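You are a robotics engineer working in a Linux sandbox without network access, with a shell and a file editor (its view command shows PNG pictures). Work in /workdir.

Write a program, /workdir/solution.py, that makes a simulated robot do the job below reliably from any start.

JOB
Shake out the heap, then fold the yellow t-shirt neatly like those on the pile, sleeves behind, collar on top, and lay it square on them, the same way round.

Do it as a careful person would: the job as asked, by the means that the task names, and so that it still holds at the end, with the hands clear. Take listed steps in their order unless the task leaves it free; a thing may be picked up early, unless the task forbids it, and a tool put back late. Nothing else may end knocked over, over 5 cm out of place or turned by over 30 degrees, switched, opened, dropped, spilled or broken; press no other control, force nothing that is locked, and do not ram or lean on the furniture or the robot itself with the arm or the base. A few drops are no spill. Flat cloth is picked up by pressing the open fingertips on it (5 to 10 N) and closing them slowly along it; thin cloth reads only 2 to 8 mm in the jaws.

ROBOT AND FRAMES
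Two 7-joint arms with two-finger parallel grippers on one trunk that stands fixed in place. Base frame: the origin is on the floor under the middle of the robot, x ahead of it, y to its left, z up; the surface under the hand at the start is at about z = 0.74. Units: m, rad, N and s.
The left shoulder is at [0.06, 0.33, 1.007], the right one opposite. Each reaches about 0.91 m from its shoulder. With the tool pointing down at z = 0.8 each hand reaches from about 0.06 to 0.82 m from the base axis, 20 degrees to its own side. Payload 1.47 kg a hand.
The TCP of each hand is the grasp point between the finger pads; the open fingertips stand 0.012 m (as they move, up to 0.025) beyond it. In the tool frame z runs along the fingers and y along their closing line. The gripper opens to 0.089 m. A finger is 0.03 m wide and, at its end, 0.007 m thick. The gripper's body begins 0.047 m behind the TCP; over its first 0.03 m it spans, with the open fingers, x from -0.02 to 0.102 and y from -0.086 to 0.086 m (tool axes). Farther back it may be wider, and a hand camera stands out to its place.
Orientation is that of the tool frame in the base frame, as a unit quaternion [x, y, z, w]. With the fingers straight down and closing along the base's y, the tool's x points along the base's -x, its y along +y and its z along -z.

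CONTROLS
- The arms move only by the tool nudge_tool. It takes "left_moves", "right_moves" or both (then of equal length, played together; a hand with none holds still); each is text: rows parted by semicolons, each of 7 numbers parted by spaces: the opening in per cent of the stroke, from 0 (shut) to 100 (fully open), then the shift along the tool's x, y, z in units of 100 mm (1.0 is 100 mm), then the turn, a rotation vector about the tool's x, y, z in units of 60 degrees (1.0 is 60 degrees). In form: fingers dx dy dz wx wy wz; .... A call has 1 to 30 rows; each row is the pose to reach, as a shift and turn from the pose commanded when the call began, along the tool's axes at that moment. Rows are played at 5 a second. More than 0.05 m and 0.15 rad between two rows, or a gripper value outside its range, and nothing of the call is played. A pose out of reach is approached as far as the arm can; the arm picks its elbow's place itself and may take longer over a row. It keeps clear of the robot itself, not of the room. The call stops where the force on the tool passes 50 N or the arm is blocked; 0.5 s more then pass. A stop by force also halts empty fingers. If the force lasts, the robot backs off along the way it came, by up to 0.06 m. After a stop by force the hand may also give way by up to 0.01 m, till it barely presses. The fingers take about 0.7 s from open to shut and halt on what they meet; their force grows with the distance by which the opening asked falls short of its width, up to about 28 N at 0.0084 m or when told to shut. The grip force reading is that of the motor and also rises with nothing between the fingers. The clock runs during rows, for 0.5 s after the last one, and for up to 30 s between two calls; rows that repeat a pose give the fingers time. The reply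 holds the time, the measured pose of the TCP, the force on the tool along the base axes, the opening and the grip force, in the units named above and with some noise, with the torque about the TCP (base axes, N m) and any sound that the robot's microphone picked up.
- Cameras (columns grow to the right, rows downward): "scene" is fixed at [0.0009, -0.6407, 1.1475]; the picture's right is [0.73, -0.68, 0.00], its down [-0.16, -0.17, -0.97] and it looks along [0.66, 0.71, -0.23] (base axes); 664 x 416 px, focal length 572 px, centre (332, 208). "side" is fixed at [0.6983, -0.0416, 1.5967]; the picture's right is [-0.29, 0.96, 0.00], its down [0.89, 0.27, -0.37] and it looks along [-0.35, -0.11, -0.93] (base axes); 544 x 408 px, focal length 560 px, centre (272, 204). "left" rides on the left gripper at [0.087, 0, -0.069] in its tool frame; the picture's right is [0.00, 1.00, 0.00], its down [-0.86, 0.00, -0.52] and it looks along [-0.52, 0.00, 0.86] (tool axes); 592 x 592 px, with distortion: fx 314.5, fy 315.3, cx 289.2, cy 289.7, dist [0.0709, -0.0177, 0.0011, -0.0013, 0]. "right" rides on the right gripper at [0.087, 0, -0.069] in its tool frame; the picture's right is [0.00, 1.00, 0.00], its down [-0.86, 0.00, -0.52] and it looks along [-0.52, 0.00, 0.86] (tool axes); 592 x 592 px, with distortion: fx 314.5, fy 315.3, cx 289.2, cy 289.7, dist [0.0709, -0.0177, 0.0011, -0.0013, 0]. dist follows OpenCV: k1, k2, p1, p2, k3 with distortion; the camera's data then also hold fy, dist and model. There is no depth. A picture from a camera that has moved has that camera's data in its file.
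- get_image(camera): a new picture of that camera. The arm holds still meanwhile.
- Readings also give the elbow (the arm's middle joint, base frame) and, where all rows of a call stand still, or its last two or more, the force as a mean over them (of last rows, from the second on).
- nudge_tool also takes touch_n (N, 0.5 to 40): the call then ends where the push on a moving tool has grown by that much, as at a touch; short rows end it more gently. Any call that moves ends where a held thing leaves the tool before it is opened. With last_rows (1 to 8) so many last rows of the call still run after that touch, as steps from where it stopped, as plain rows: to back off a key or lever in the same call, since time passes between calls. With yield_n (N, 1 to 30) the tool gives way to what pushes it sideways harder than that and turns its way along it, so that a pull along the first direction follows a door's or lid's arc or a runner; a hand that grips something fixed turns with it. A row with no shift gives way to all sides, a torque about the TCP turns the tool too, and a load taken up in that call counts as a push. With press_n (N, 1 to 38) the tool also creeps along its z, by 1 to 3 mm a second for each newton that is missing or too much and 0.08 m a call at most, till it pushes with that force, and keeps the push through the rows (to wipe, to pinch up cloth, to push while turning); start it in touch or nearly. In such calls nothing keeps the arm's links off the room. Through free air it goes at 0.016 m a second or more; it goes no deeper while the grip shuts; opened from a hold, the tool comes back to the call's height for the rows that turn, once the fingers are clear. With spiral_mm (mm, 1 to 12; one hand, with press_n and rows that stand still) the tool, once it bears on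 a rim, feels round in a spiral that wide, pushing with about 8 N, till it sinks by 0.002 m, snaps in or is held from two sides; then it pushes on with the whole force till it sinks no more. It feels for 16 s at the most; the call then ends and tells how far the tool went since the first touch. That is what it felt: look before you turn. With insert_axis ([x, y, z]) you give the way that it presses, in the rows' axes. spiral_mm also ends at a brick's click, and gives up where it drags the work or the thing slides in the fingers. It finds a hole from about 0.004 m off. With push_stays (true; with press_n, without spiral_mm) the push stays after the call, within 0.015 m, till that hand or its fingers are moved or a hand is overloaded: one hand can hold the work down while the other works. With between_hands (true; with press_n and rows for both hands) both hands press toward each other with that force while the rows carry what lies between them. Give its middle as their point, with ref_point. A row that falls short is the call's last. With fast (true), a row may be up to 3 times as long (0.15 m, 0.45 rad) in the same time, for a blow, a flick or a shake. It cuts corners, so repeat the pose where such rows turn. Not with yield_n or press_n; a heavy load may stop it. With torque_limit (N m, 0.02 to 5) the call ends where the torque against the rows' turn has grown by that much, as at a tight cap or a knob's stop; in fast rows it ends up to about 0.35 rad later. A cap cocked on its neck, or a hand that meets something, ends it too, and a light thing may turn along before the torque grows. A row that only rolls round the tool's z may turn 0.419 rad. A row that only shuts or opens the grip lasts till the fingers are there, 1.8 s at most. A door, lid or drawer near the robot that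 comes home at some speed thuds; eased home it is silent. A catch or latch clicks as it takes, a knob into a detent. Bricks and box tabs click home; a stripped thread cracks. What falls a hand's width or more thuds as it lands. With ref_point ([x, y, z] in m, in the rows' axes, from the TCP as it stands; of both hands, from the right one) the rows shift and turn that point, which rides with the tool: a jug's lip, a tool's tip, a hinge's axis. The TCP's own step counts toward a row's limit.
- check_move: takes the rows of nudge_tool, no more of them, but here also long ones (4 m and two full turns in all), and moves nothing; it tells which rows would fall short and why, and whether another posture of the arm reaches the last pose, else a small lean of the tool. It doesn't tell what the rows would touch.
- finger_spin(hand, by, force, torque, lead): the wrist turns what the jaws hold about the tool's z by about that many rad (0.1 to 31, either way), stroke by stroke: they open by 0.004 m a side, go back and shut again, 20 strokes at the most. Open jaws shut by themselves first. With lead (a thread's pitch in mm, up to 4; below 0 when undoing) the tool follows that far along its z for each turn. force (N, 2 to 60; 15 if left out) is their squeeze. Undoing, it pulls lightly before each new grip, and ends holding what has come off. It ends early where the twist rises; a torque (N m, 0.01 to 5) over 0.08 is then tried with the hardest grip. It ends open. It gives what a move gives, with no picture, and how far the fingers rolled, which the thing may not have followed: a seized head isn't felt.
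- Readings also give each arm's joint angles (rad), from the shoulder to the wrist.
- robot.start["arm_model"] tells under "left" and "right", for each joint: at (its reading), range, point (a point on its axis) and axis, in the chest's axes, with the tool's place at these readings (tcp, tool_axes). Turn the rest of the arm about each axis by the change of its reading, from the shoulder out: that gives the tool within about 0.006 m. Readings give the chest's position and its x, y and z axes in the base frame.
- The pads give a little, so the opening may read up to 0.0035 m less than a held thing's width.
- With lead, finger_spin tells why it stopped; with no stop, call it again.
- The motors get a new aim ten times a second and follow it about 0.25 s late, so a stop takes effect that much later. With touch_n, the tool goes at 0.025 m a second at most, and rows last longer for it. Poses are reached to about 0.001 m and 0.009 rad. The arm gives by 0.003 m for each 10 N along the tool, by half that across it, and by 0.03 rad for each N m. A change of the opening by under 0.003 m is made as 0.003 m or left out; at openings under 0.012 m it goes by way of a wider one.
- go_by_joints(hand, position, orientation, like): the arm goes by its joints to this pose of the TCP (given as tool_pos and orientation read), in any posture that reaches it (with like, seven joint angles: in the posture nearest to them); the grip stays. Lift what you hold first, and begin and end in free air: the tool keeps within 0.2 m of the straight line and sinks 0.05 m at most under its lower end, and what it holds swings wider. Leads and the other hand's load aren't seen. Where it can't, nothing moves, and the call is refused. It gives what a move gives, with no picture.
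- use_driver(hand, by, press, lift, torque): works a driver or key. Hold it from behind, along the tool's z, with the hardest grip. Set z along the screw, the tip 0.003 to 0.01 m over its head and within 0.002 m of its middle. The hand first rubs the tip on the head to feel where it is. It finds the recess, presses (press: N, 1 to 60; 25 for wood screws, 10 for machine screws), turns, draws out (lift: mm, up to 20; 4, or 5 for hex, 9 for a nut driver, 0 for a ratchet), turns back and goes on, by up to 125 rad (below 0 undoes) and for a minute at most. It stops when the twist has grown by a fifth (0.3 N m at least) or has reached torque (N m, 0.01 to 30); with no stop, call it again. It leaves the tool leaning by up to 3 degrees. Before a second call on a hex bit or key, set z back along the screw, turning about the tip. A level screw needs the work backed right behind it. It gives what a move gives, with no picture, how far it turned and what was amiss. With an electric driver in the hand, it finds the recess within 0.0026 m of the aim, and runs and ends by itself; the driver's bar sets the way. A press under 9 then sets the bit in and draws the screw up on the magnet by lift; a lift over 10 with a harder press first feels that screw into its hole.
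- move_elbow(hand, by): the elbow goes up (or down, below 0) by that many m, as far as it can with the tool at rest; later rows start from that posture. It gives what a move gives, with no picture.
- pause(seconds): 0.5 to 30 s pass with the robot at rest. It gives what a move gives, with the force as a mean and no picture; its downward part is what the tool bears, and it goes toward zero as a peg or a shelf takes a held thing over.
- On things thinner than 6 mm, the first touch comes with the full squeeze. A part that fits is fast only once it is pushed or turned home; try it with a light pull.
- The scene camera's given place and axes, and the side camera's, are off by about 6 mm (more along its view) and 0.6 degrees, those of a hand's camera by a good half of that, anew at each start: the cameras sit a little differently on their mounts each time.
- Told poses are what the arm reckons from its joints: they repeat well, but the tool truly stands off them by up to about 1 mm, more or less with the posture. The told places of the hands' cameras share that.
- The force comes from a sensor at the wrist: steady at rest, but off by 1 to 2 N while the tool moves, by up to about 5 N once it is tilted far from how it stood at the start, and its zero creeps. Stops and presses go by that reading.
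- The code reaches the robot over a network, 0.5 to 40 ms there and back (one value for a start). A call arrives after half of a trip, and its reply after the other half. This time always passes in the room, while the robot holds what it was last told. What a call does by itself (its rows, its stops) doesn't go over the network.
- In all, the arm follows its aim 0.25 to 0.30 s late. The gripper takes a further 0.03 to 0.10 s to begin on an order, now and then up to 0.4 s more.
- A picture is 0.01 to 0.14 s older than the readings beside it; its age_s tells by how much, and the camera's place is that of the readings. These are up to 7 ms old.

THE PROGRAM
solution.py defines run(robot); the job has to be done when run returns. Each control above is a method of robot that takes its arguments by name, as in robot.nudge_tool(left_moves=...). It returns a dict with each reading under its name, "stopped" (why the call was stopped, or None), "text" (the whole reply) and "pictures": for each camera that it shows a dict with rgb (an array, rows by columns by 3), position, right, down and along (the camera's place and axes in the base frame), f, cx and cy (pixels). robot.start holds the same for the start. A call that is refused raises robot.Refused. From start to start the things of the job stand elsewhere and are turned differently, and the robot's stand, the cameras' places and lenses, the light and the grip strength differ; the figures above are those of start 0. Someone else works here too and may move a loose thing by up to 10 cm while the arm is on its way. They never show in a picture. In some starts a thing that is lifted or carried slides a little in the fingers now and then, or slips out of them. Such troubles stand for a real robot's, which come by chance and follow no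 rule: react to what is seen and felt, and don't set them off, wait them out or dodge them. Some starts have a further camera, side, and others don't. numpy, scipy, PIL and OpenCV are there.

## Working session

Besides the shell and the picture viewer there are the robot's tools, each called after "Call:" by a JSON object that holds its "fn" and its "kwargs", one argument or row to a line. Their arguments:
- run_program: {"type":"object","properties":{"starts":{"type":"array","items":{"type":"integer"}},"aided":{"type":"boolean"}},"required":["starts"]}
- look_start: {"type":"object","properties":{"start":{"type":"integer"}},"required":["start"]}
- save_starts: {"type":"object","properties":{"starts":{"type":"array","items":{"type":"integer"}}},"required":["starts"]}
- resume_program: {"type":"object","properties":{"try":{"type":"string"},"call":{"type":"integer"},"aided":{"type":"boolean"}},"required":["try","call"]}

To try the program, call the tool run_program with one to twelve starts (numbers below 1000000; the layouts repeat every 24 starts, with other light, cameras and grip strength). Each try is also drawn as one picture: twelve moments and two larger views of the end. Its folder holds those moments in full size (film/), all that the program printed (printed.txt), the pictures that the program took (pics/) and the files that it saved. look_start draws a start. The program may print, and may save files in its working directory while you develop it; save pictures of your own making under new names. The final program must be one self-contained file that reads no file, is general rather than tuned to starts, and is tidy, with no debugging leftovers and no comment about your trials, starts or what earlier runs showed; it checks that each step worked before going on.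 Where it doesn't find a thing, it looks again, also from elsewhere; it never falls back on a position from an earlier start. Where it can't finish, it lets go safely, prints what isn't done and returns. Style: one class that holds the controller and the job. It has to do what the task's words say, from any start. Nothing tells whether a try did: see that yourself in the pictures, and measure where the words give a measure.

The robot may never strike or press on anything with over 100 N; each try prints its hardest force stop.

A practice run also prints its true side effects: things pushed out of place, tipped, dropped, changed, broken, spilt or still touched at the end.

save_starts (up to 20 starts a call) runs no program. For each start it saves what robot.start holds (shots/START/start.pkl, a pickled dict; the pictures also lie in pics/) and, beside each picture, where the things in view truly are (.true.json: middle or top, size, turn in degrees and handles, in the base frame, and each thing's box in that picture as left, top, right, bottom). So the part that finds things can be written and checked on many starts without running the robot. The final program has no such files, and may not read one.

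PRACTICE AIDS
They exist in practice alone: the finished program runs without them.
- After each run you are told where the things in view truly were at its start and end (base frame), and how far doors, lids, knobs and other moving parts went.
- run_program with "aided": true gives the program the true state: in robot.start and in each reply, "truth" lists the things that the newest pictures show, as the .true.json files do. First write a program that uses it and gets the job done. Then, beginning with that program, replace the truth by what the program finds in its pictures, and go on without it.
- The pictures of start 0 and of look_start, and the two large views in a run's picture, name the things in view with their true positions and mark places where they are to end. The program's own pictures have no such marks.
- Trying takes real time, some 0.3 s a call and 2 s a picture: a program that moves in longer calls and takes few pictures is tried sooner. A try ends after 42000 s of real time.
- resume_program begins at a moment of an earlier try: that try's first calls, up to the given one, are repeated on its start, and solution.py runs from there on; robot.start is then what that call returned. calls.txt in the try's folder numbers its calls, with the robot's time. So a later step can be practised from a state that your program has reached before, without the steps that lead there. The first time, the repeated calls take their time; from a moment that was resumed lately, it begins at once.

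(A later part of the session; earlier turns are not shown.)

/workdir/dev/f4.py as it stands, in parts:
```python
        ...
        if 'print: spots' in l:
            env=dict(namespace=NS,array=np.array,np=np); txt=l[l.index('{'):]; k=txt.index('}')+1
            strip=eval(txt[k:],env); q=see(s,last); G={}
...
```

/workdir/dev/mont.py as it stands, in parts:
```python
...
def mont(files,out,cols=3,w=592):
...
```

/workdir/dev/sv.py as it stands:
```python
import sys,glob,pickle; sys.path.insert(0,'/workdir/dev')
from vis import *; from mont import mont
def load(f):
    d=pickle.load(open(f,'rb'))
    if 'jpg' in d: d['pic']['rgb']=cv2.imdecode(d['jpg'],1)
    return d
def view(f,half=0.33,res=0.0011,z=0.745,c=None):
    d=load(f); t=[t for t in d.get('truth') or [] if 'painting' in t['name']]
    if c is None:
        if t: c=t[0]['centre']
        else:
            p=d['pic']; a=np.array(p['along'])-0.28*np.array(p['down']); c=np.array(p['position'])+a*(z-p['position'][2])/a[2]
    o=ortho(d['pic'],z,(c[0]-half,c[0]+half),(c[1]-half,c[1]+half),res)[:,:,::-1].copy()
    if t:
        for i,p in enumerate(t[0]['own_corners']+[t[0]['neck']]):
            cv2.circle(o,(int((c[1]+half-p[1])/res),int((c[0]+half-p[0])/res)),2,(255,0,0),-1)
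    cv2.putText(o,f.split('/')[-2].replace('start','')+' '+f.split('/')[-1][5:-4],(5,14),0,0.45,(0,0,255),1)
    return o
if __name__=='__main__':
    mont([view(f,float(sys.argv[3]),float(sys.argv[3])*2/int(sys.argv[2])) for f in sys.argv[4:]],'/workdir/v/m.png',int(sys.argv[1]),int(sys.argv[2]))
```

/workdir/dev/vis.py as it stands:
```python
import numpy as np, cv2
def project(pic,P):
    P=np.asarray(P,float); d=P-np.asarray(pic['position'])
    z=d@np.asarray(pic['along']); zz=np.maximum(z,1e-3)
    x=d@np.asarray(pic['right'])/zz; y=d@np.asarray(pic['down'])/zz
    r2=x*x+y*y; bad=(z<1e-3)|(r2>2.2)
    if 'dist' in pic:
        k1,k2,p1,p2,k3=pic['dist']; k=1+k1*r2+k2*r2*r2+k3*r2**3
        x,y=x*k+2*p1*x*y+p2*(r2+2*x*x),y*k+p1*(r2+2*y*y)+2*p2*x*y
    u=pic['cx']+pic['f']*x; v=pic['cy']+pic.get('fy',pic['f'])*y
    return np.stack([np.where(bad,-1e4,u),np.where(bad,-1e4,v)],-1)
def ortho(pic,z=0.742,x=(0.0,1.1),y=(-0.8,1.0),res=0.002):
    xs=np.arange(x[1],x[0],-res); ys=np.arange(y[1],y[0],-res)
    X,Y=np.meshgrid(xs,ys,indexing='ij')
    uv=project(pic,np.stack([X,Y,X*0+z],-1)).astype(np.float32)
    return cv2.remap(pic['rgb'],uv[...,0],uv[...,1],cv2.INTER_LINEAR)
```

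```bash
cd /workdir && python3 dev/z2.py 022 440 4 end >/dev/null; for d in runs/022_*; do echo == $d; grep "print:" $d/log.txt | grep -v "place\|namespace(centre\|shoulders\|sides" | sed 's/np.float64//g; s/namespace//g; s/array//g; s/origin=([^)]*), up=([^)]*), //; s/\(\.[0-9]\{3\}\)[0-9]*/\1/g; s/  print: //' | tr '\n' ';' | cut -c1-900; echo; done
```

```text
== runs/022_start146
lay (half=(0.162), length=(0.433)) 0.008;lay (half=(0.163), length=(0.431)) 0.008;sgrip left 0 spot [0.399 0.065] lean -0.10 turn 0.00 dist 0.63 ;sgrip right 0 spot [0.392 -0.068] lean 0.36 turn 0.00 dist 0.78 inward;packet (half=(0.094), length=(0.217));packet (half=(0.095), length=(0.217));square True;

== runs/022_start147
lay (half=(0.163), length=(0.439)) 0.005;sgrip left 0 spot [0.405 0.050] lean -0.22 turn 0.75 dist 0.70 ;sgrip right 0 spot [0.400 -0.061] lean 0.38 turn -0.30 dist 0.77 inward;packet (half=(0.096), length=(0.222));packet (half=(0.097), length=(0.217));square True;

== runs/022_start148
lay (half=(0.162), length=(0.437)) 0.011;lay (half=(0.162), length=(0.431)) 0.009;sgrip left 0 spot [0.390 0.068] lean -0.10 turn 0.15 dist 0.66 ;sgrip right 0 spot [0.394 -0.065] lean 0.45 turn -0.15 dist 0.76 inward;packet (half=(0.097), length=(0.213));packet (half=(0.099), length=(0.211));square True;

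== runs/022_start150
lay (half=(0.161), length=(0.433)) 0.005;sgrip left 0 spot [0.397 0.057] lean -0.24 turn 0.45 dist 0.71 ;sgrip right 0 spot [0.401 -0.052] lean 0.48 turn -0.45 dist 0.77 ;packet (half=(0.095), length=(0.209));packet (half=(0.093), length=(0.216));square True;

== runs/022_start151
lay (half=(0.162), length=(0.434)) 0.005;sgrip left 0 spot [0.402 0.056] lean -0.24 turn 0.45 dist 0.70 ;sgrip right 0 spot [0.405 -0.054] lean 0.39 turn -0.45 dist 0.76 ;packet (half=(0.097), length=(0.219));packet (half=(0.097), length=(0.22));square True;

== runs/022_start152
This round failed: the shirt slipped out of the fingers.;This round failed: the shirt would not lie flat.;This round failed: the shirt would not lie flat.;Not done: the shirt is not folded and not on the pile.;

== runs/022_start154
lay (half=(0.164), length=(0.435)) 0.010;lay (half=(0.163), length=(0.43)) 0.004;sgrip left 0 spot [0.395 0.066] lean -0.10 turn 0.00 dist 0.63 ;sgrip right 0 spot [0.395 -0.064] lean 0.30 turn 0.00 dist 0.76 inward;packet (half=(0.094), length=(0.219));packet (half=(0.094), length=(0.220));square True;

== runs/022_start156
lay (half=(0.166), length=(0.445)) 0.005;sgrip left 0 spot [0.410 0.056] lean -0.36 turn 0.45 dist 0.74 ;sgrip right 0 spot [0.394 -0.067] lean 0.24 turn -0.45 dist 0.71 ;packet (half=(0.102), length=(0.219));packet (half=(0.102), length=(0.221));square False;This round failed: the shirt did not lie square on the pile.;lay (half=(0.138), length=(0.437)) 0.023;lay (half=(0.140), length=(0.435)) 0.017;lay (half=(0.143), length=(0.437)) 0.027;lay (half=(0.149), length=(0.435)) 0.021;lay (half=(0.151), length=(0.432)) 0.020;sgrip left 0 spot [0.393 0.050] lean -0.29 turn 0.60 dist 0.74 ;sgrip right 0 spot [0.382 -0.068] lean 0.19 turn -0.15 dist 0.69 ;packet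 (half=(0.103), length=(0.205));This round failed: the fold is not neat.;This round failed: the shirt slipped out of the fingers.;Not done: the shirt is not folded and not on the pile.;

== runs/022_start159
lay (half=(0.16), length=(0.437)) 0.003;sgrip left 0 spot [0.403 0.060] lean -0.18 turn 0.45 dist 0.70 ;sgrip right 0 spot [0.399 -0.062] lean 0.27 turn -0.45 dist 0.73 ;packet (half=(0.100), length=(0.221));packet (half=(0.102), length=(0.221));square True;

== runs/022_start160
lay (half=(0.162), length=(0.431)) 0.006;sgrip left 0 spot [0.393 0.050] lean -0.21 turn 0.45 dist 0.68 ;sgrip right 0 spot [0.390 -0.056] lean 0.47 turn -0.30 dist 0.77 inward;packet (half=(0.094), length=(0.213));packet (half=(0.098), length=(0.213));square True;

== runs/022_start163
lay (half=(0.161), length=(0.445)) 0.008;lay (half=(0.162), length=(0.439)) 0.003;sgrip left 0 spot [0.406 0.054] lean -0.23 turn 0.60 dist 0.71 ;sgrip right 0 spot [0.407 -0.054] lean 0.45 turn -0.45 dist 0.77 ;packet (half=(0.099), length=(0.216));packet (half=(0.100), length=(0.215));square True;

== runs/022_start166
lay (half=(0.162), length=(0.429)) 0.006;sgrip left 0 spot [0.398 0.058] lean -0.25 turn 0.30 dist 0.69 ;sgrip right 0 spot [0.393 -0.050] lean 0.31 turn -0.30 dist 0.72 ;packet (half=(0.099), length=(0.212));packet (half=(0.099), length=(0.207));square True;
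```

View /workdir/v/m.png

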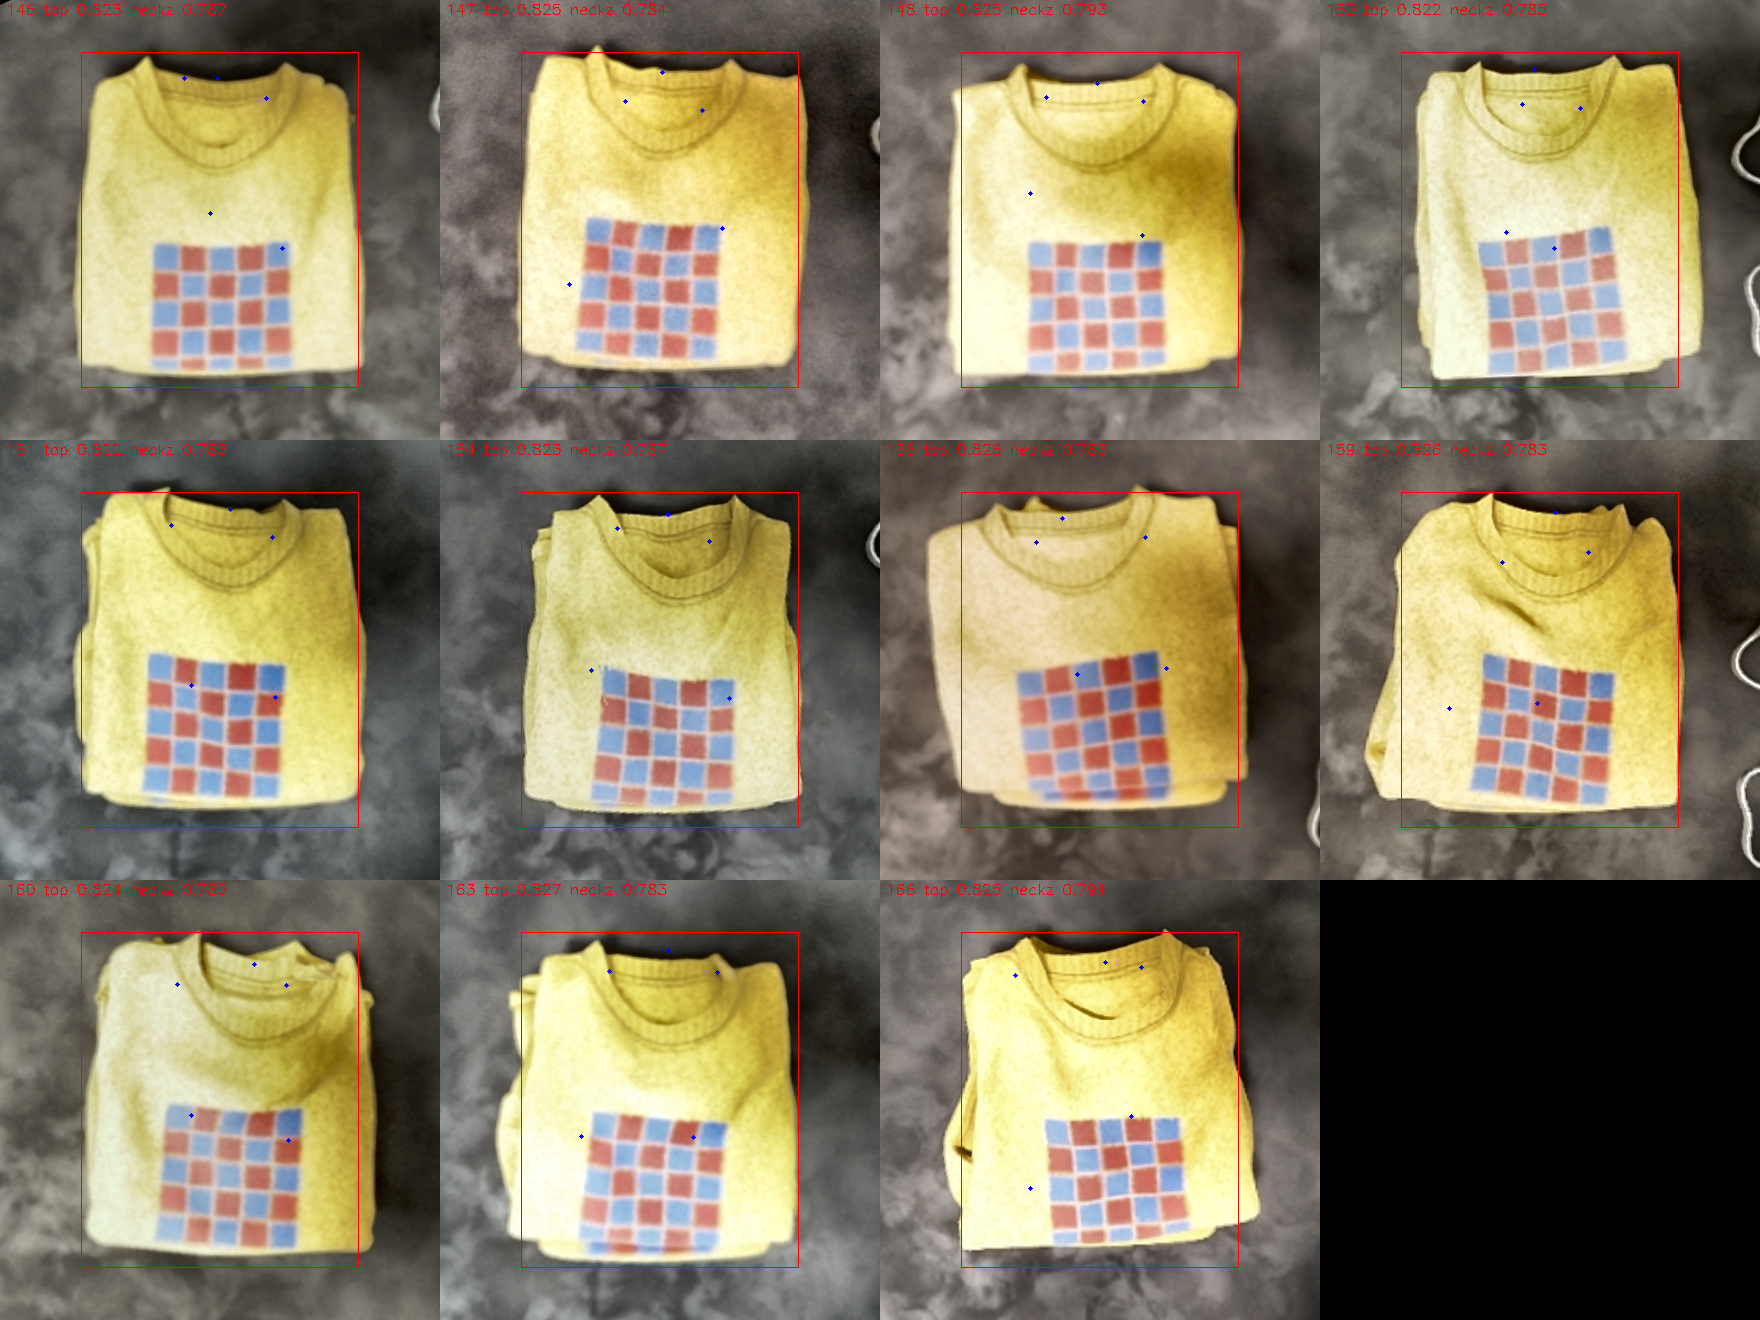

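```bash
cd /workdir && grep -n ">>\|print\|pic " runs/022_start152/log.txt | cut -c1-200 | head -70; ls runs/022_start152/shot*lay* | wc -l
```

```text
4:[4 8.4|21]   pic left over [0.643 0.375 0.741 0.573 0.357 0.741 0.502 0.450 0.741 0.631 0.291 0.741] [0.479 0.369 0.745] 0.2 0.851 [0.461 0.388 0.650 0.271 0.672 0.323 0.501 0.469]
5:[5 8.4|22]   pic right over [0.643 0.375 0.741 0.573 0.357 0.741 0.502 0.450 0.741 0.631 0.291 0.741] [0.479 0.369 0.745] 0.2 0.851 [0.461 0.388 0.650 0.271 0.672 0.323 0.501 0.469]
6:  print: 0.256 0.734 namespace(centre=array([0.54041156, 0.07028625]), up=array([0.93870723, 0.34471545]), width=np.float64(0.1804), length=np.float64(0.21810000000000002), mark=array([0.48310348, 0
10:[9 17.0|44]   pic right cal [0.643 0.375 0.741 0.573 0.357 0.741 0.502 0.450 0.741 0.631 0.291 0.741] [0.479 0.369 0.745] 0.2 0.851 [0.461 0.388 0.650 0.271 0.672 0.323 0.501 0.469]
13:[12 22.0|57]   pic right cal [0.643 0.375 0.741 0.573 0.357 0.741 0.502 0.450 0.741 0.631 0.291 0.741] [0.479 0.369 0.745] 0.2 0.851 [0.461 0.388 0.650 0.271 0.672 0.323 0.501 0.469]
16:[15 24.9|64]   pic right pile [0.643 0.375 0.741 0.573 0.357 0.741 0.502 0.450 0.741 0.631 0.291 0.741] [0.479 0.369 0.745] 0.2 0.851 [0.461 0.388 0.650 0.271 0.672 0.323 0.501 0.469] [0.538 0.064 
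20:[19 30.3|78]   pic left lay [0.643 0.375 0.741 0.573 0.357 0.741 0.502 0.450 0.741 0.631 0.291 0.741] [0.479 0.369 0.745] 0.2 0.851 [0.461 0.388 0.650 0.271 0.672 0.323 0.501 0.469]
29:  print: This round failed: the shirt slipped out of the fingers.
35:[33 71.0|1458]   pic left lay [0.410 0.282 0.741 0.456 0.330 0.782 0.592 0.590 0.746 0.545 0.297 0.749] [0.489 0.390 0.794] 0.29 0.816 [0.399 0.268 0.548 0.281 0.604 0.600 0.520 0.585]
45:[42 98.0|2513]   >> stopped in row 13 (left hand): the force on the tool changed by as much as was asked; the commanded pose now lies on the row's line, as far along as the tool got
53:[50 116.3|2949]   pic left cal [0.581 0.218 0.747 0.537 0.417 0.741 0.742 0.634 0.767 0.369 0.421 0.749] [0.546 0.613 0.742] 0.65 0.779 [0.362 0.412 0.628 0.204 0.741 0.648 0.491 0.603]
56:[53 121.4|2962]   pic left cal [0.581 0.218 0.747 0.537 0.417 0.741 0.742 0.634 0.767 0.369 0.421 0.749] [0.546 0.613 0.742] 0.65 0.779 [0.362 0.412 0.628 0.204 0.741 0.648 0.491 0.603]
59:[56 126.0|2974]   pic left lay [0.581 0.218 0.747 0.537 0.417 0.741 0.742 0.634 0.767 0.369 0.421 0.749] [0.546 0.613 0.742] 0.65 0.779 [0.362 0.412 0.628 0.204 0.741 0.648 0.491 0.603]
73:[70 145.1|3320]   pic left lay [0.504 0.254 0.745 0.485 0.441 0.753 0.732 0.550 0.771 0.372 0.438 0.749] [0.559 0.616 0.742] 0.5 0.797 [0.364 0.431 0.557 0.242 0.737 0.563 0.502 0.616]
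80:[76 161.1|3632]   >> the right forearm leant on something, up to 17 N
82:[77 162.5|3686]   >> the right forearm leant on something, up to 17 N
88:[83 174.1|3817]   pic left lay [0.500 0.247 0.744 0.485 0.441 0.753 0.732 0.550 0.771 0.363 0.439 0.743] [0.554 0.614 0.742] 0.5 0.797 [0.361 0.431 0.556 0.242 0.737 0.563 0.606 0.636]
95:[89 190.8|4062]   >> the right forearm leant on something, up to 18 N
97:[90 192.2|4116]   >> the right forearm leant on something, up to 17 N
103:[96 202.8|4195]   pic left lay [0.499 0.245 0.744 0.484 0.441 0.752 0.731 0.550 0.771 0.365 0.437 0.741] [0.552 0.612 0.742] 0.49 0.797 [0.361 0.431 0.536 0.237 0.736 0.564 0.604 0.635]
110:[102 218.2|4471]   >> the right forearm leant on something, up to 18 N
112:[103 219.6|4541]   >> the right forearm leant on something, up to 10 N
118:[109 230.1|4617]   pic left lay [0.498 0.243 0.744 0.484 0.440 0.753 0.731 0.550 0.771 0.370 0.426 0.741] [0.550 0.610 0.742] 0.48 0.796 [0.364 0.425 0.556 0.241 0.736 0.564 0.602 0.634]
126:[116 246.7|4783]   >> right hand out of reach, approached as far as the arm can: row 8 (row 8: the arm is stretched; short by 0.0 m and 0.0 rad)
127:[116 246.7|4783]   >> the right forearm leant on something, up to 14 N
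129:[117 248.3|4827]   >> the right forearm leant on something, up to 20 N
131:[118 249.6|4863]   >> the right forearm leant on something, up to 19 N
137:[124 261.4|4934]   pic left lay [0.496 0.242 0.744 0.484 0.440 0.752 0.731 0.550 0.771 0.368 0.432 0.742] [0.550 0.609 0.742] 0.47 0.796 [0.361 0.435 0.534 0.236 0.736 0.564 0.602 0.634]
144:[130 277.3|5078]   >> the right forearm leant on something, up to 20 N
146:[131 278.8|5126]   >> the right forearm leant on something, up to 10 N
152:[137 289.2|5190]   pic left lay [0.496 0.242 0.744 0.484 0.440 0.752 0.731 0.550 0.771 0.369 0.433 0.742] [0.549 0.609 0.742] 0.47 0.796 [0.362 0.441 0.555 0.241 0.736 0.564 0.601 0.633]
162:[146 316.0|5701]   >> stopped in row 16 (left hand): the force on the tool changed by as much as was asked; the commanded pose now lies on the row's line, as far along as the tool got
170:[154 333.0|5894]   pic left lay [0.591 0.191 0.749 0.525 0.455 0.742 0.744 0.661 0.774 0.382 0.433 0.741] [0.562 0.628 0.742] 0.64 0.777 [0.380 0.423 0.607 0.193 0.766 0.654 0.602 0.667]
177:[160 356.8|6197]   >> right hand out of reach, approached as far as the arm can: row 4 (row 4: the arm is stretched; short by 0.0 m and 0.0 rad)
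178:[160 356.8|6197]   >> the right forearm leant on something, up to 15 N
180:[161 362.5|6334]   >> the right forearm leant on something, up to 10 N
182:[162 368.1|6436]   >> the right forearm leant on something, up to 8 N
184:[163 369.6|6456]   >> stopped in row 5 (right hand): the force on the tool changed by as much as was asked; the commanded pose now lies on the row's line, as far along as the tool got
192:[171 386.2|6587]   pic left lay [0.432 0.403 0.759 0.345 0.450 0.758 0.329 0.500 0.753 0.695 0.524 0.761] [0.512 0.565 0.748] 0.47 0.782 [0.318 0.511 0.451 0.304 0.709 0.490 0.687 0.530]
199:[177 407.9|6806]   >> right hand out of reach, approached as far as the arm can: row 10 (row 10: the arm is stretched; short by 0.0 m and 0.0 rad)
203:[180 416.3|6944]   >> stopped in row 11 (left hand): the force on the tool changed by as much as was asked; the commanded pose now lies on the row's line, as far along as the tool got
211:[188 434.8|7069]   pic left lay [0.489 0.385 0.758 0.457 0.505 0.742 0.748 0.574 0.751 0.467 0.313 0.741] [0.524 0.492 0.742] 0.44 0.791 [0.443 0.291 0.604 0.254 0.760 0.581 0.549 0.541]
221:[197 458.1|7308]   >> stopped in row 7 (right hand): the force on the tool changed by as much as was asked; the commanded pose now lies on the row's line, as far along as the tool got
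229:[205 474.2|7441]   pic left lay [0.593 0.330 0.776 0.508 0.411 0.743 0.749 0.634 0.751 0.592 0.250 0.759] [0.590 0.436 0.751] 0.29 0.785 [0.540 0.305 0.603 0.221 0.761 0.633 0.746 0.639]
237:[212 496.8|7606]   >> right hand out of reach, approached as far as the arm can: row 5 (row 5: the arm is stretched; short by 0.0 m and 0.0 rad)
238:[212 496.8|7606]   >> the right forearm leant on something, up to 15 N
240:[213 498.6|7635]   >> the right forearm leant on something, up to 13 N
242:[214 500.0|7654]   >> the right forearm leant on something, up to 9 N
248:[220 513.6|7688]   pic left lay [0.595 0.337 0.776 0.504 0.420 0.743 0.754 0.633 0.754 0.588 0.257 0.757] [0.586 0.440 0.749] 0.29 0.783 [0.538 0.309 0.596 0.226 0.768 0.630 0.753 0.636]
255:[226 554.1|8279]   >> right hand out of reach, approached as far as the arm can: row 6 (row 6: the arm is stretched; short by 0.0 m and 0.0 rad)
256:[226 554.1|8279]   >> the right forearm leant on something, up to 15 N
258:[227 559.8|8391]   >> the right forearm leant on something, up to 16 N
260:[228 565.5|8454]   >> the right forearm leant on something, up to 14 N
262:[229 566.6|8465]   >> stopped in row 3 (left hand): the force on the tool changed by as much as was asked; the commanded pose now lies on the row's line, as far along as the tool got
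270:[237 584.2|8562]   pic left lay [0.515 0.558 0.747 0.696 0.474 0.742 0.387 0.505 0.768 0.333 0.452 0.742] [0.437 0.575 0.745] 0.34 0.815 [0.328 0.451 0.564 0.397 0.696 0.474 0.519 0.610]
278:[244 599.3|8621]   >> right hand out of reach, approached as far as the arm can: row 2 (row 2: the arm is stretched; short by 0.0 m and 0.0 rad)
286:[252 613.9|8727]   pic left lay [0.514 0.558 0.748 0.696 0.474 0.742 0.387 0.504 0.768 0.335 0.447 0.745] [0.437 0.575 0.745] 0.34 0.813 [0.323 0.444 0.564 0.397 0.696 0.474 0.510 0.608]
287:  print: This round failed: the shirt would not lie flat.
290:[255 617.9|8734]   pic left lay [0.514 0.558 0.748 0.696 0.474 0.742 0.387 0.504 0.768 0.335 0.447 0.745] [0.437 0.575 0.745] 0.34 0.813 [0.323 0.444 0.564 0.397 0.696 0.474 0.510 0.608]
298:[262 633.4|8797]   >> right hand out of reach, approached as far as the arm can: row 3 (row 3: the arm is stretched; short by 0.0 m and 0.0 rad)
300:[263 634.5|8809]   >> right hand out of reach, approached as far as the arm can: row 2 (row 2: the arm is stretched; short by 0.0 m and 0.0 rad)
302:[264 635.7|8822]   >> stops so far: 1, the hardest at 50 N
303:[264 635.7|8822]   >> stopped in row 1 (left hand): the force on the tool passed its limit at 50 N (the readings are from after the stop); the commanded pose is now the measured one
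305:[265 637.1|8839]   >> stops so far: 1, the hardest at 50 N
307:[266 638.6|8853]   >> stops so far: 1, the hardest at 50 N
309:[267 639.4|8857]   >> stops so far: 1, the hardest at 50 N
311:[268 642.7|8861]   >> stops so far: 1, the hardest at 50 N
313:[269 644.3|8864]   >> stops so far: 1, the hardest at 50 N
315:[270 645.5|8866]   >> stops so far: 1, the hardest at 50 N
316:[271 645.5|8867]   pic left lay [0.514 0.558 0.748 0.696 0.474 0.742 0.387 0.504 0.768 0.336 0.442 0.747] [0.437 0.575 0.745] 0.34 0.813 [0.321 0.439 0.564 0.397 0.696 0.474 0.510 0.608]
31
```

```bash
cd /workdir && cat dev/sv.py; cat > dev/seq.py <<'F'
# seq.py run start px half cols tag [from to]: all shots of a tag
import sys,glob; sys.path.insert(0,'/workdir/dev')
from sv import *
run,n,px,half,cols,tag=sys.argv[1],sys.argv[2],int(sys.argv[3]),float(sys.argv[4]),int(sys.argv[5]),sys.argv[6]
fs=[f for f in sorted(glob.glob(f'/workdir/runs/{run}_start{n}/shot*.pkl')) if f.split('_')[-1][:-4] in tag.split(',') and 'scene' not in f]
if sys.argv[7:]: fs=fs[int(sys.argv[7]):int(sys.argv[8])]
ims=[]
for f in fs:
    q=load(f); tr=[t for t in q.get('truth') or [] if 'painting' in t['name']]
    ims.append(view(f,half,2*half/px,0.745,tr[0]['centre'] if tr else None))
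mont(ims,'/workdir/v/m.png',cols,px)
F
python3 dev/seq.py 022 152 240 0.3 8 lay
```

```text
import sys,glob,pickle; sys.path.insert(0,'/workdir/dev')
from vis import *; from mont import mont
def load(f):
    d=pickle.load(open(f,'rb'))
    if 'jpg' in d: d['pic']['rgb']=cv2.imdecode(d['jpg'],1)
    return d
def view(f,half=0.33,res=0.0011,z=0.745,c=None):
    d=load(f); t=[t for t in d.get('truth') or [] if 'painting' in t['name']]
    if c is None:
        if t: c=t[0]['centre']
        else:
            p=d['pic']; a=np.array(p['along'])-0.28*np.array(p['down']); c=np.array(p['position'])+a*(z-p['position'][2])/a[2]
    o=ortho(d['pic'],z,(c[0]-half,c[0]+half),(c[1]-half,c[1]+half),res)[:,:,::-1].copy()
    if t:
        for i,p in enumerate(t[0]['own_corners']+[t[0]['neck']]):
            cv2.circle(o,(int((c[1]+half-p[1])/res),int((c[0]+half-p[0])/res)),2,(255,0,0),-1)
    cv2.putText(o,f.split('/')[-2].replace('start','')+' '+f.split('/')[-1][5:-4],(5,14),0,0.45,(0,0,255),1)
    return o
if __name__=='__main__':
    mont([view(f,float(sys.argv[3]),float(sys.argv[3])*2/int(sys.argv[2])) for f in sys.argv[4:]],'/workdir/v/m.png',int(sys.argv[1]),int(sys.argv[2]))
```

View /workdir/v/m.png

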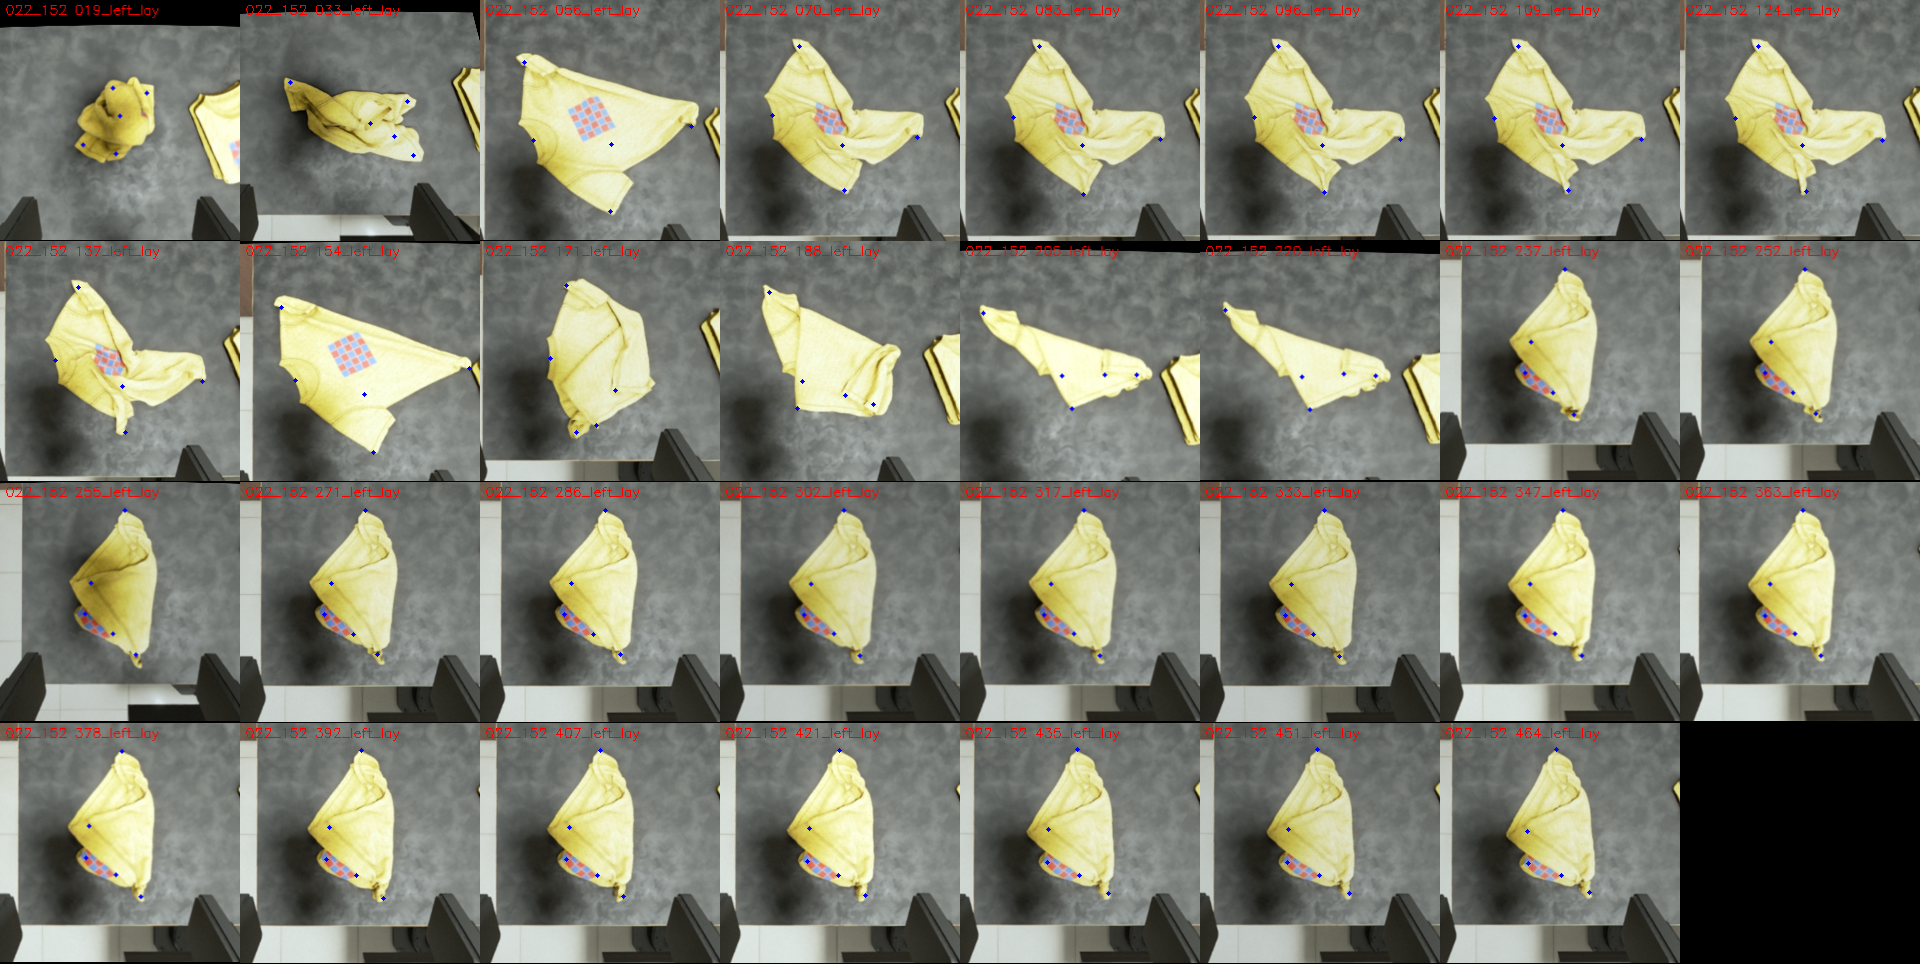

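```bash
cd /workdir && sed -n '21,34p;36,52p;60,81p' runs/022_start152/log.txt | cut -c1-250; sed -n 292,304p runs/022_start152/log.txt | cut -c1-250
```

```text
[20 36.1|93]   . go_by 1 {'hand': 'left', 'like': '[-0.265 0.300 0.000 1.800 0.000 1.100 1.954]'} L[0.504 0.450 0.894] F[0.3, 0.0, 0.1] g0.0888/0 q(-0.3 0.1 0.1 2.2 -0.0 0.9 2.0)
[21 38.8|100]   . go_by 1 {'hand': 'right', 'like': '[0.773 0.300 0.000 1.800 0.000 1.100 -0.247]'} R[0.625 0.272 0.898] F[-0.6, 1.6, 1.3] g0.0888/0 q(0.7 1.0 0.2 1.0 0.0 0.5 -0.3)
[22 40.1|103]   . nudge 1 {'fast': True} L[0.503 0.450 0.895] F[0.1, 0.0, 0.1] g0.0447/0 q(-0.3 0.1 0.1 2.2 -0.0 0.9 2.0) R[0.624 0.272 0.899] F[-0.6, 1.5, 1.6] g0.0441/0 q(0.7 1.0 0.2 1.0 0.0 0.5 -0.3)
[23 41.3|117]   . nudge 3  L[0.504 0.451 0.774] F[0.4, 0.3, 0.2] g0.0447/0 q(-0.2 0.3 -0.0 2.3 0.0 0.6 1.9) R[0.626 0.272 0.782] F[-0.3, 1.7, 2.7] g0.0441/0 q(0.7 1.2 0.2 1.0 0.0 0.3 -0.3)
[24 42.6|174]   . nudge 4 {'press_n': 7} L[0.505 0.451 0.766] F[-1.3, 0.3, 6.4] g0.0456/1 q(-0.2 0.3 -0.0 2.3 0.0 0.5 1.9) R[0.627 0.277 0.771] F[-0.8, 0.8, 4.1] g0.0441/1 q(0.7 1.3 0.2 0.9 0.0 0.3 -0.3)
[25 44.0|241]   . nudge 4 {'press_n': 7} L[0.505 0.451 0.766] F[-1.1, -0.2, 7.5] g0.0456/1 q(-0.3 0.3 -0.0 2.3 0.0 0.5 1.9) R[0.629 0.279 0.771] F[-1.6, 0.0, 6.3] g0.0444/1 q(0.7 1.3 0.2 0.9 0.0 0.4 -0.3)
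[26 51.7|733]   . nudge 10 {'press_n': 7} L[0.505 0.450 0.768] F[-0.4, -0.2, 5.7] g0.0045/25 q(-0.2 0.3 -0.0 2.3 0.0 0.5 1.9) R[0.630 0.283 0.772] F[-2.4, 1.4, 9.3] g0.0024/3 q(0.7 1.3 0.2 0.8 0.0 0.4 -0.3)
[27 55.6|988]   . nudge 12  L[0.492 0.607 1.171] F[0.1, 0.0, -0.3] g0.0039/24 q(-0.4 0.2 -0.2 1.2 0.0 1.8 0.6) R[0.416 0.404 1.155] F[-0.8, 1.7, 1.5] g0.0012/24 q(1.2 0.8 -0.1 0.8 0.1 0.7 1.1)
  print: This round failed: the shirt slipped out of the fingers.
[28 60.5|1174]   . nudge 18  R[0.358 -0.357 1.105] F[0.2, 0.3, 0.0] g0.0888/0 q(0.7 -0.7 -0.5 2.2 -0.3 1.6 0.7)
[29 65.5|1386]   . nudge 21  L[0.573 0.599 0.811] F[0.1, 0.1, -0.3] g0.0039/25 q(-0.4 0.5 -0.1 1.8 0.1 0.8 0.7)
[30 67.0|1442]   . nudge 4  L[0.573 0.598 0.861] F[0.0, 0.0, -0.4] g0.0279/0 q(-0.4 0.5 -0.1 1.7 0.1 0.9 0.7)
[31 69.0|1453]   . go_by 1 {'hand': 'left', 'like': '[-0.431 0.300 0.000 1.800 0.000 1.100 -0.431]'} L[0.471 0.485 1.108] F[0.1, 0.2, 0.1] g0.0279/0 q(-0.4 -0.3 0.0 2.1 0.1 1.1 -0.5)
[32 71.0|1457]   . nudge 3 {'fast': True} L[0.471 0.485 1.108] F[0.2, 0.2, 0.1] g0.0888/0 q(-0.4 -0.3 0.0 2.1 0.1 1.1 -0.5) R[0.358 -0.357 1.105] F[-0.1, 0.3, 0.0] g0.0888/0 q(0.7 -0.7 -0.5 2.2 -0.3 1.6 0.7)
[34 73.0|1463]   . go_by 1 {'hand': 'left', 'like': '[-0.461 0.300 0.000 1.800 0.000 1.100 0.565]'} L[0.586 0.591 0.894] F[0.1, 0.1, -0.2] g0.0888/0 q(-0.4 0.5 -0.0 1.6 0.0 1.0 0.6)
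[35 76.5|1471]   . go_by 1 {'hand': 'right', 'like': '[1.044 0.300 0.000 1.800 0.000 1.100 0.018]'} R[0.414 0.278 0.894] F[-0.2, -0.1, 0.2] g0.0888/0 q(1.0 1.0 0.1 0.8 -0.0 1.3 0.0)
[36 78.6|1476]   . nudge 1 {'fast': True} L[0.585 0.591 0.895] F[0.2, 0.1, -0.2] g0.0447/0 q(-0.4 0.5 -0.0 1.6 0.0 1.0 0.6) R[0.413 0.279 0.895] F[0.1, 0.0, -0.1] g0.0444/0 q(1.0 1.0 0.0 0.8 -0.0 1.3 0.0)
[37 80.5|1525]   . nudge 3  L[0.586 0.591 0.774] F[0.1, 0.0, -0.1] g0.0447/0 q(-0.4 0.6 -0.0 1.7 0.0 0.8 0.6) R[0.414 0.279 0.776] F[0.0, 0.1, 0.0] g0.0444/0 q(1.0 1.1 0.1 0.9 -0.1 1.1 0.0)
[38 81.9|1578]   . nudge 4 {'press_n': 7} L[0.587 0.591 0.765] F[-0.7, -0.8, 5.2] g0.0453/1 q(-0.4 0.7 -0.0 1.7 0.0 0.8 0.6) R[0.415 0.281 0.767] F[-1.1, -1.0, 4.2] g0.0444/0 q(1.0 1.1 0.1 0.9 -0.1 1.1 0.0)
[39 83.2|1625]   . nudge 4 {'press_n': 7} L[0.586 0.592 0.765] F[-1.3, -1.4, 6.6] g0.0453/2 q(-0.4 0.7 -0.0 1.7 0.0 0.8 0.6) R[0.416 0.280 0.766] F[-0.7, -1.8, 5.7] g0.0447/1 q(1.0 1.1 0.1 0.9 -0.1 1.1 0.0)
[40 91.4|2142]   . nudge 10 {'press_n': 7} L[0.587 0.593 0.766] F[-1.9, 1.0, 7.4] g0.0048/25 q(-0.4 0.7 -0.0 1.7 0.0 0.8 0.6) R[0.417 0.281 0.768] F[0.6, -1.2, 7.1] g0.0075/13 q(1.0 1.1 0.1 0.9 -0.1 1.1 0.0)
[41 95.0|2354]   . nudge 11  L[0.518 0.679 1.169] F[-0.1, -0.2, -0.1] g0.0045/25 q(-0.6 0.4 -0.2 0.9 0.1 1.8 0.5) R[0.394 0.335 1.161] F[-0.5, 1.3, 1.1] g0.0069/11 q(1.0 0.6 0.1 0.8 -0.1 1.1 -0.1)
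[42 98.0|2513]   . nudge 19 {'touch_n': 2.5} L[0.533 0.724 1.169] F[-0.6, -1.7, -0.4] g0.0045/25 q(-0.6 0.5 -0.2 0.9 0.1 1.6 0.5) R[0.377 0.289 1.165] F[0.4, 3.1, 1.1] g0.0069/11 q(1.0 0.6 0.1 0.8 -0.1 1.3 -0.1)
[42 98.0|2513]   >> stopped in row 13 (left hand): the force on the tool changed by as much as was asked; the commanded pose now lies on the row's line, as far along as the tool got
[43 99.8|2605]   . nudge 6 {'fast': True} L[0.532 0.718 1.173] F[0.2, -0.3, -1.6] g0.0045/25 q(-0.6 0.5 -0.2 0.9 0.1 1.6 0.5) R[0.380 0.298 1.166] F[0.4, 3.0, -1.0] g0.0069/11 q(1.0 0.6 0.1 0.8 -0.1 1.3 -0.1)
[44 104.6|2834]   . nudge 16  L[0.737 0.643 0.790] F[-0.5, -1.1, 0.0] g0.0045/24 q(-0.4 1.1 -0.1 0.8 0.1 1.0 0.7) R[0.586 0.221 0.788] F[0.2, 1.8, 0.3] g0.0069/10 q(0.8 1.1 0.1 0.8 -0.1 0.9 -0.4)
[45 106.2|2908]   . nudge 4  L[0.738 0.644 0.840] F[0.2, 0.2, 0.3] g0.0285/0 q(-0.4 1.1 -0.1 0.8 0.1 1.1 0.8) R[0.586 0.221 0.840] F[-0.3, 0.5, 0.7] g0.0288/0 q(0.8 1.1 0.1 0.8 -0.1 1.0 -0.4)
[46 107.8|2929]   . nudge 1 {'fast': True} L[0.736 0.643 0.892] F[0.1, 0.2, 0.0] g0.0285/0 q(-0.4 1.0 -0.1 0.8 0.1 1.1 0.7) R[0.585 0.222 0.891] F[-0.6, 0.7, 0.6] g0.0288/0 q(0.8 1.0 0.1 0.8 -0.1 1.1 -0.4)
[47 111.2|2936]   . go_by 1 {'hand': 'right', 'like': '[-0.100 0.300 0.000 1.800 0.000 1.100 0.300]'} R[0.361 -0.360 1.105] F[-0.5, 0.2, 0.2] g0.0288/0 q(-0.1 -0.6 -0.0 2.2 0.0 1.6 0.3)
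[48 115.1|2946]   . go_by 1 {'hand': 'left', 'like': '[-0.576 0.300 0.000 1.800 0.000 1.100 -1.459]'} L[0.491 0.537 1.212] F[0.1, 0.2, 0.1] g0.0285/0 q(-1.0 0.1 0.4 1.3 0.2 1.8 -1.4)
[49 116.3|2948]   . nudge 3 {'fast': True} L[0.491 0.538 1.212] F[0.1, 0.2, 0.2] g0.0888/0 q(-1.0 0.1 0.4 1.3 0.2 1.8 -1.4) R[0.360 -0.360 1.105] F[-0.1, 0.4, -0.1] g0.0888/0 q(-0.1 -0.6 0.0 2.2 -0.0 1.6 0.3)
[57 128.5|2980]   . go_by 1 {'hand': 'left', 'like': '[-0.240 0.300 0.000 1.800 0.000 1.100 0.668]'} L[0.579 0.457 0.894] F[-0.1, 0.1, -0.3] g0.0888/0 q(-0.2 0.3 -0.0 1.9 0.0 1.0 0.7)
[58 129.2|2982]   . nudge 1 {'fast': True} L[0.579 0.457 0.894] F[0.1, -0.1, 0.1] g0.0888/0 q(-0.2 0.3 -0.0 1.9 0.0 1.0 0.7) R[0.359 -0.361 1.105] F[-0.3, 0.3, 0.3] g0.0888/0 q(-0.1 -0.6 -0.0 2.2 0.0 1.6 0.3)
[59 130.8|2986]   . nudge 5  L[0.578 0.457 0.785] F[0.2, 0.0, 0.2] g0.0888/0 q(-0.2 0.5 -0.0 2.0 0.0 0.7 0.7)
[60 132.1|2989]   . nudge 4 {'press_n': 3.5} L[0.578 0.457 0.779] F[0.0, 0.0, -0.1] g0.0888/0 q(-0.2 0.5 -0.0 2.0 0.0 0.7 0.7)
[61 133.5|2992]   . nudge 4 {'press_n': 3.5} L[0.578 0.457 0.773] F[-0.1, -0.1, 0.3] g0.0888/0 q(-0.2 0.5 -0.0 2.0 0.0 0.7 0.7)
[62 134.8|3003]   . nudge 4 {'press_n': 3.5} L[0.578 0.457 0.767] F[0.2, -0.1, 0.1] g0.0888/0 q(-0.2 0.5 -0.0 2.0 0.0 0.7 0.7)
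[63 136.2|3046]   . nudge 4 {'press_n': 3.5} L[0.578 0.457 0.761] F[0.3, 0.0, -0.1] g0.0888/0 q(-0.2 0.5 -0.0 2.0 0.0 0.6 0.7)
[64 137.5|3111]   . nudge 4 {'press_n': 3.5} L[0.579 0.457 0.756] F[-0.5, -0.4, 2.4] g0.0888/0 q(-0.2 0.5 -0.0 2.0 0.0 0.6 0.7)
[65 140.1|3250]   . nudge 10 {'press_n': 3.5} L[0.534 0.485 0.756] F[1.6, -0.4, 3.5] g0.0891/0 q(-0.5 0.5 0.2 2.1 -0.2 0.6 -0.6)
[66 141.3|3301]   . nudge 3  L[0.533 0.485 0.814] F[0.0, -0.4, -0.3] g0.0888/0 q(-0.5 0.3 0.2 2.1 -0.1 0.7 -0.6)
[67 142.2|3312]   . nudge 1 {'fast': True} L[0.534 0.485 0.895] F[-0.2, 0.3, 0.0] g0.0888/0 q(-0.6 0.2 0.3 2.0 -0.1 0.9 -0.6)
[68 143.9|3316]   . go_by 1 {'hand': 'left', 'like': '[-0.721 0.300 0.000 1.800 0.000 1.100 -0.721]'} L[0.399 0.520 1.197] F[-0.1, 0.0, 0.2] g0.0888/0 q(-0.7 -0.6 0.0 2.1 0.3 1.2 -0.7)
[69 145.1|3319]   . nudge 3 {'fast': True} L[0.398 0.520 1.197] F[-0.1, 0.0, 0.4] g0.0888/0 q(-0.7 -0.6 0.0 2.1 0.3 1.3 -0.7) R[0.360 -0.360 1.103] F[-0.1, 0.4, 0.0] g0.0888/0 q(-0.1 -0.6 -0.0 2.2 0.0 1.6 0.3)
[70 145.1|3320]   pic left lay [0.504 0.254 0.745 0.485 0.441 0.753 0.732 0.550 0.771 0.372 0.438 0.749] [0.559 0.616 0.742] 0.5 0.797 [0.364 0.431 0.557 0.242 0.737 0.563 0.502 0.616]
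[71 150.1|3335]   . go_by 1 {'hand': 'left', 'like': '[-0.309 0.300 0.000 1.800 0.000 1.100 0.021]'} L[0.387 0.434 0.894] F[0.2, -0.1, 0.0] g0.0888/0 q(-0.3 -0.3 0.0 2.6 -0.0 0.9 0.0)
[72 153.7|3343]   . go_by 1 {'hand': 'right', 'like': '[0.735 0.300 0.000 1.800 0.000 1.100 -1.095]'} R[0.611 0.357 0.887] F[-1.0, 1.8, 2.7] g0.0888/0 q(0.5 1.4 0.9 0.7 0.6 0.2 -2.2)
[73 155.1|3347]   . nudge 1 {'fast': True} L[0.387 0.435 0.895] F[-0.1, -0.3, 0.1] g0.0447/0 q(-0.3 -0.3 0.0 2.6 0.0 0.9 0.0) R[0.611 0.356 0.886] F[-0.9, 2.0, 2.5] g0.0447/0 q(0.5 1.4 1.0 0.8 0.6 0.2 -2.2)
[74 156.2|3370]   . nudge 3  L[0.387 0.434 0.774] F[-0.1, -0.1, -0.2] g0.0447/0 q(-0.3 0.0 0.0 2.7 0.0 0.4 0.0) R[0.596 0.337 0.772] F[-1.7, 0.7, 6.5] g0.0447/0 q(0.5 1.5 0.9 0.7 0.7 0.2 -2.2)
[75 157.6|3440]   . nudge 4 {'press_n': 7} L[0.387 0.434 0.766] F[-1.5, -0.3, 6.1] g0.0447/0 q(-0.3 0.0 -0.0 2.7 0.0 0.4 0.0) R[0.596 0.340 0.771] F[-2.5, -0.8, 8.0] g0.0447/0 q(0.6 1.6 0.9 0.7 0.7 0.3 -2.2)
[76 161.1|3632]   . nudge 10 {'press_n': 7} L[0.389 0.433 0.767] F[-0.7, -0.9, 8.5] g0.0039/25 q(-0.3 0.0 0.0 2.7 0.0 0.4 0.0) R[0.597 0.350 0.766] F[-0.8, 1.7, 3.8] g0.0000/19 q(0.7 1.7 0.8 0.4 0.6 0.4 -2.0)
[76 161.1|3632]   >> the right forearm leant on something, up to 17 N
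[77 162.5|3686]   . nudge 4  R[0.597 0.350 0.813] F[-0.7, 1.9, 2.7] g0.0279/0 q(0.6 1.5 0.8 0.7 0.8 0.3 -2.2)
[257 626.4|8750]   . go_by 1 {'hand': 'right', 'like': '[0.763 0.300 0.000 1.800 0.000 1.100 -0.843]'} R[0.610 0.360 0.887] F[-0.4, 2.4, 2.3] g0.0885/0 q(0.6 1.4 0.8 0.7 0.7 0.1 -1.9)
[258 627.8|8752]   . nudge 1 {'fast': True} L[0.324 0.443 0.894] F[-0.2, -0.6, 0.1] g0.0447/0 q(0.1 -0.6 -0.5 2.8 -0.3 1.0 -0.0) R[0.611 0.359 0.888] F[-0.4, 2.3, 2.2] g0.0444/0 q(0.6 1.4 0.8 0.7 0.7 0.1 -1.9)
[259 629.0|8755]   . nudge 3  L[0.323 0.443 0.775] F[-0.1, -0.4, 0.2] g0.0447/0 q(0.2 -0.2 -0.6 2.9 -0.3 0.4 -0.1) R[0.596 0.340 0.771] F[-0.7, 2.1, 2.1] g0.0444/0 q(0.6 1.5 0.8 0.8 0.7 0.2 -1.9)
[260 630.3|8767]   . nudge 4 {'press_n': 7} L[0.323 0.443 0.765] F[0.1, -0.4, 0.2] g0.0447/0 q(0.2 -0.1 -0.7 2.9 -0.2 0.4 -0.1) R[0.599 0.348 0.770] F[-1.3, 0.1, 5.5] g0.0444/0 q(0.7 1.6 0.7 0.6 0.6 0.2 -1.8)
[261 632.2|8790]   . nudge 4 {'press_n': 7} L[0.323 0.444 0.763] F[0.2, -0.7, 4.3] g0.0444/0 q(0.2 -0.1 -0.7 2.9 -0.2 0.4 -0.1) R[0.600 0.352 0.770] F[-1.6, -0.1, 7.9] g0.0444/0 q(0.7 1.6 0.7 0.4 0.6 0.3 -1.7)
[262 633.4|8797]   . nudge 4 {'press_n': 7} L[0.323 0.444 0.763] F[-2.0, -0.8, 7.1] g0.0447/1 q(0.2 -0.1 -0.7 2.9 -0.2 0.4 -0.1) R[0.601 0.352 0.770] F[-1.6, -0.5, 7.6] g0.0444/0 q(0.7 1.7 0.7 0.4 0.5 0.3 -1.7)
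[262 633.4|8797]   >> right hand out of reach, approached as far as the arm can: row 3 (row 3: the arm is stretched; short by 0.0 m and 0.0 rad)
[263 634.5|8809]   . nudge 10 {'press_n': 7} L[0.323 0.444 0.764] F[-0.9, 1.0, 6.2] g0.0372/0 q(0.2 -0.1 -0.7 2.9 -0.2 0.4 -0.1) R[0.599 0.353 0.769] F[-2.4, -0.1, 8.0] g0.0372/1 q(0.7 1.7 0.7 0.4 0.5 0.3 -1.7)
[263 634.5|8809]   >> right hand out of reach, approached as far as the arm can: row 2 (row 2: the arm is stretched; short by 0.0 m and 0.0 rad)
[264 635.7|8822]   . nudge 2  L[0.322 0.443 0.765] F[0.0, -0.5, 0.2] g0.0024/25 q(0.2 -0.2 -0.6 2.9 -0.3 0.4 -0.1) R[0.598 0.353 0.764] F[-1.5, 2.0, 4.1] g0.0000/20 q(0.7 1.7 0.7 0.4 0.5 0.3 -1.7)
[264 635.7|8822]   >> stops so far: 1, the hardest at 50 N
[264 635.7|8822]   >> stopped in row 1 (left hand): the force on the tool passed its limit at 50 N (the readings are from after the stop); the commanded pose is now the measured one
[265 637.1|8839]   . nudge 4  R[0.597 0.353 0.813] F[-0.5, 2.2, 1.8] g0.0279/0 q(0.7 1.4 0.6 0.7 0.9 0.2 -2.0)
```

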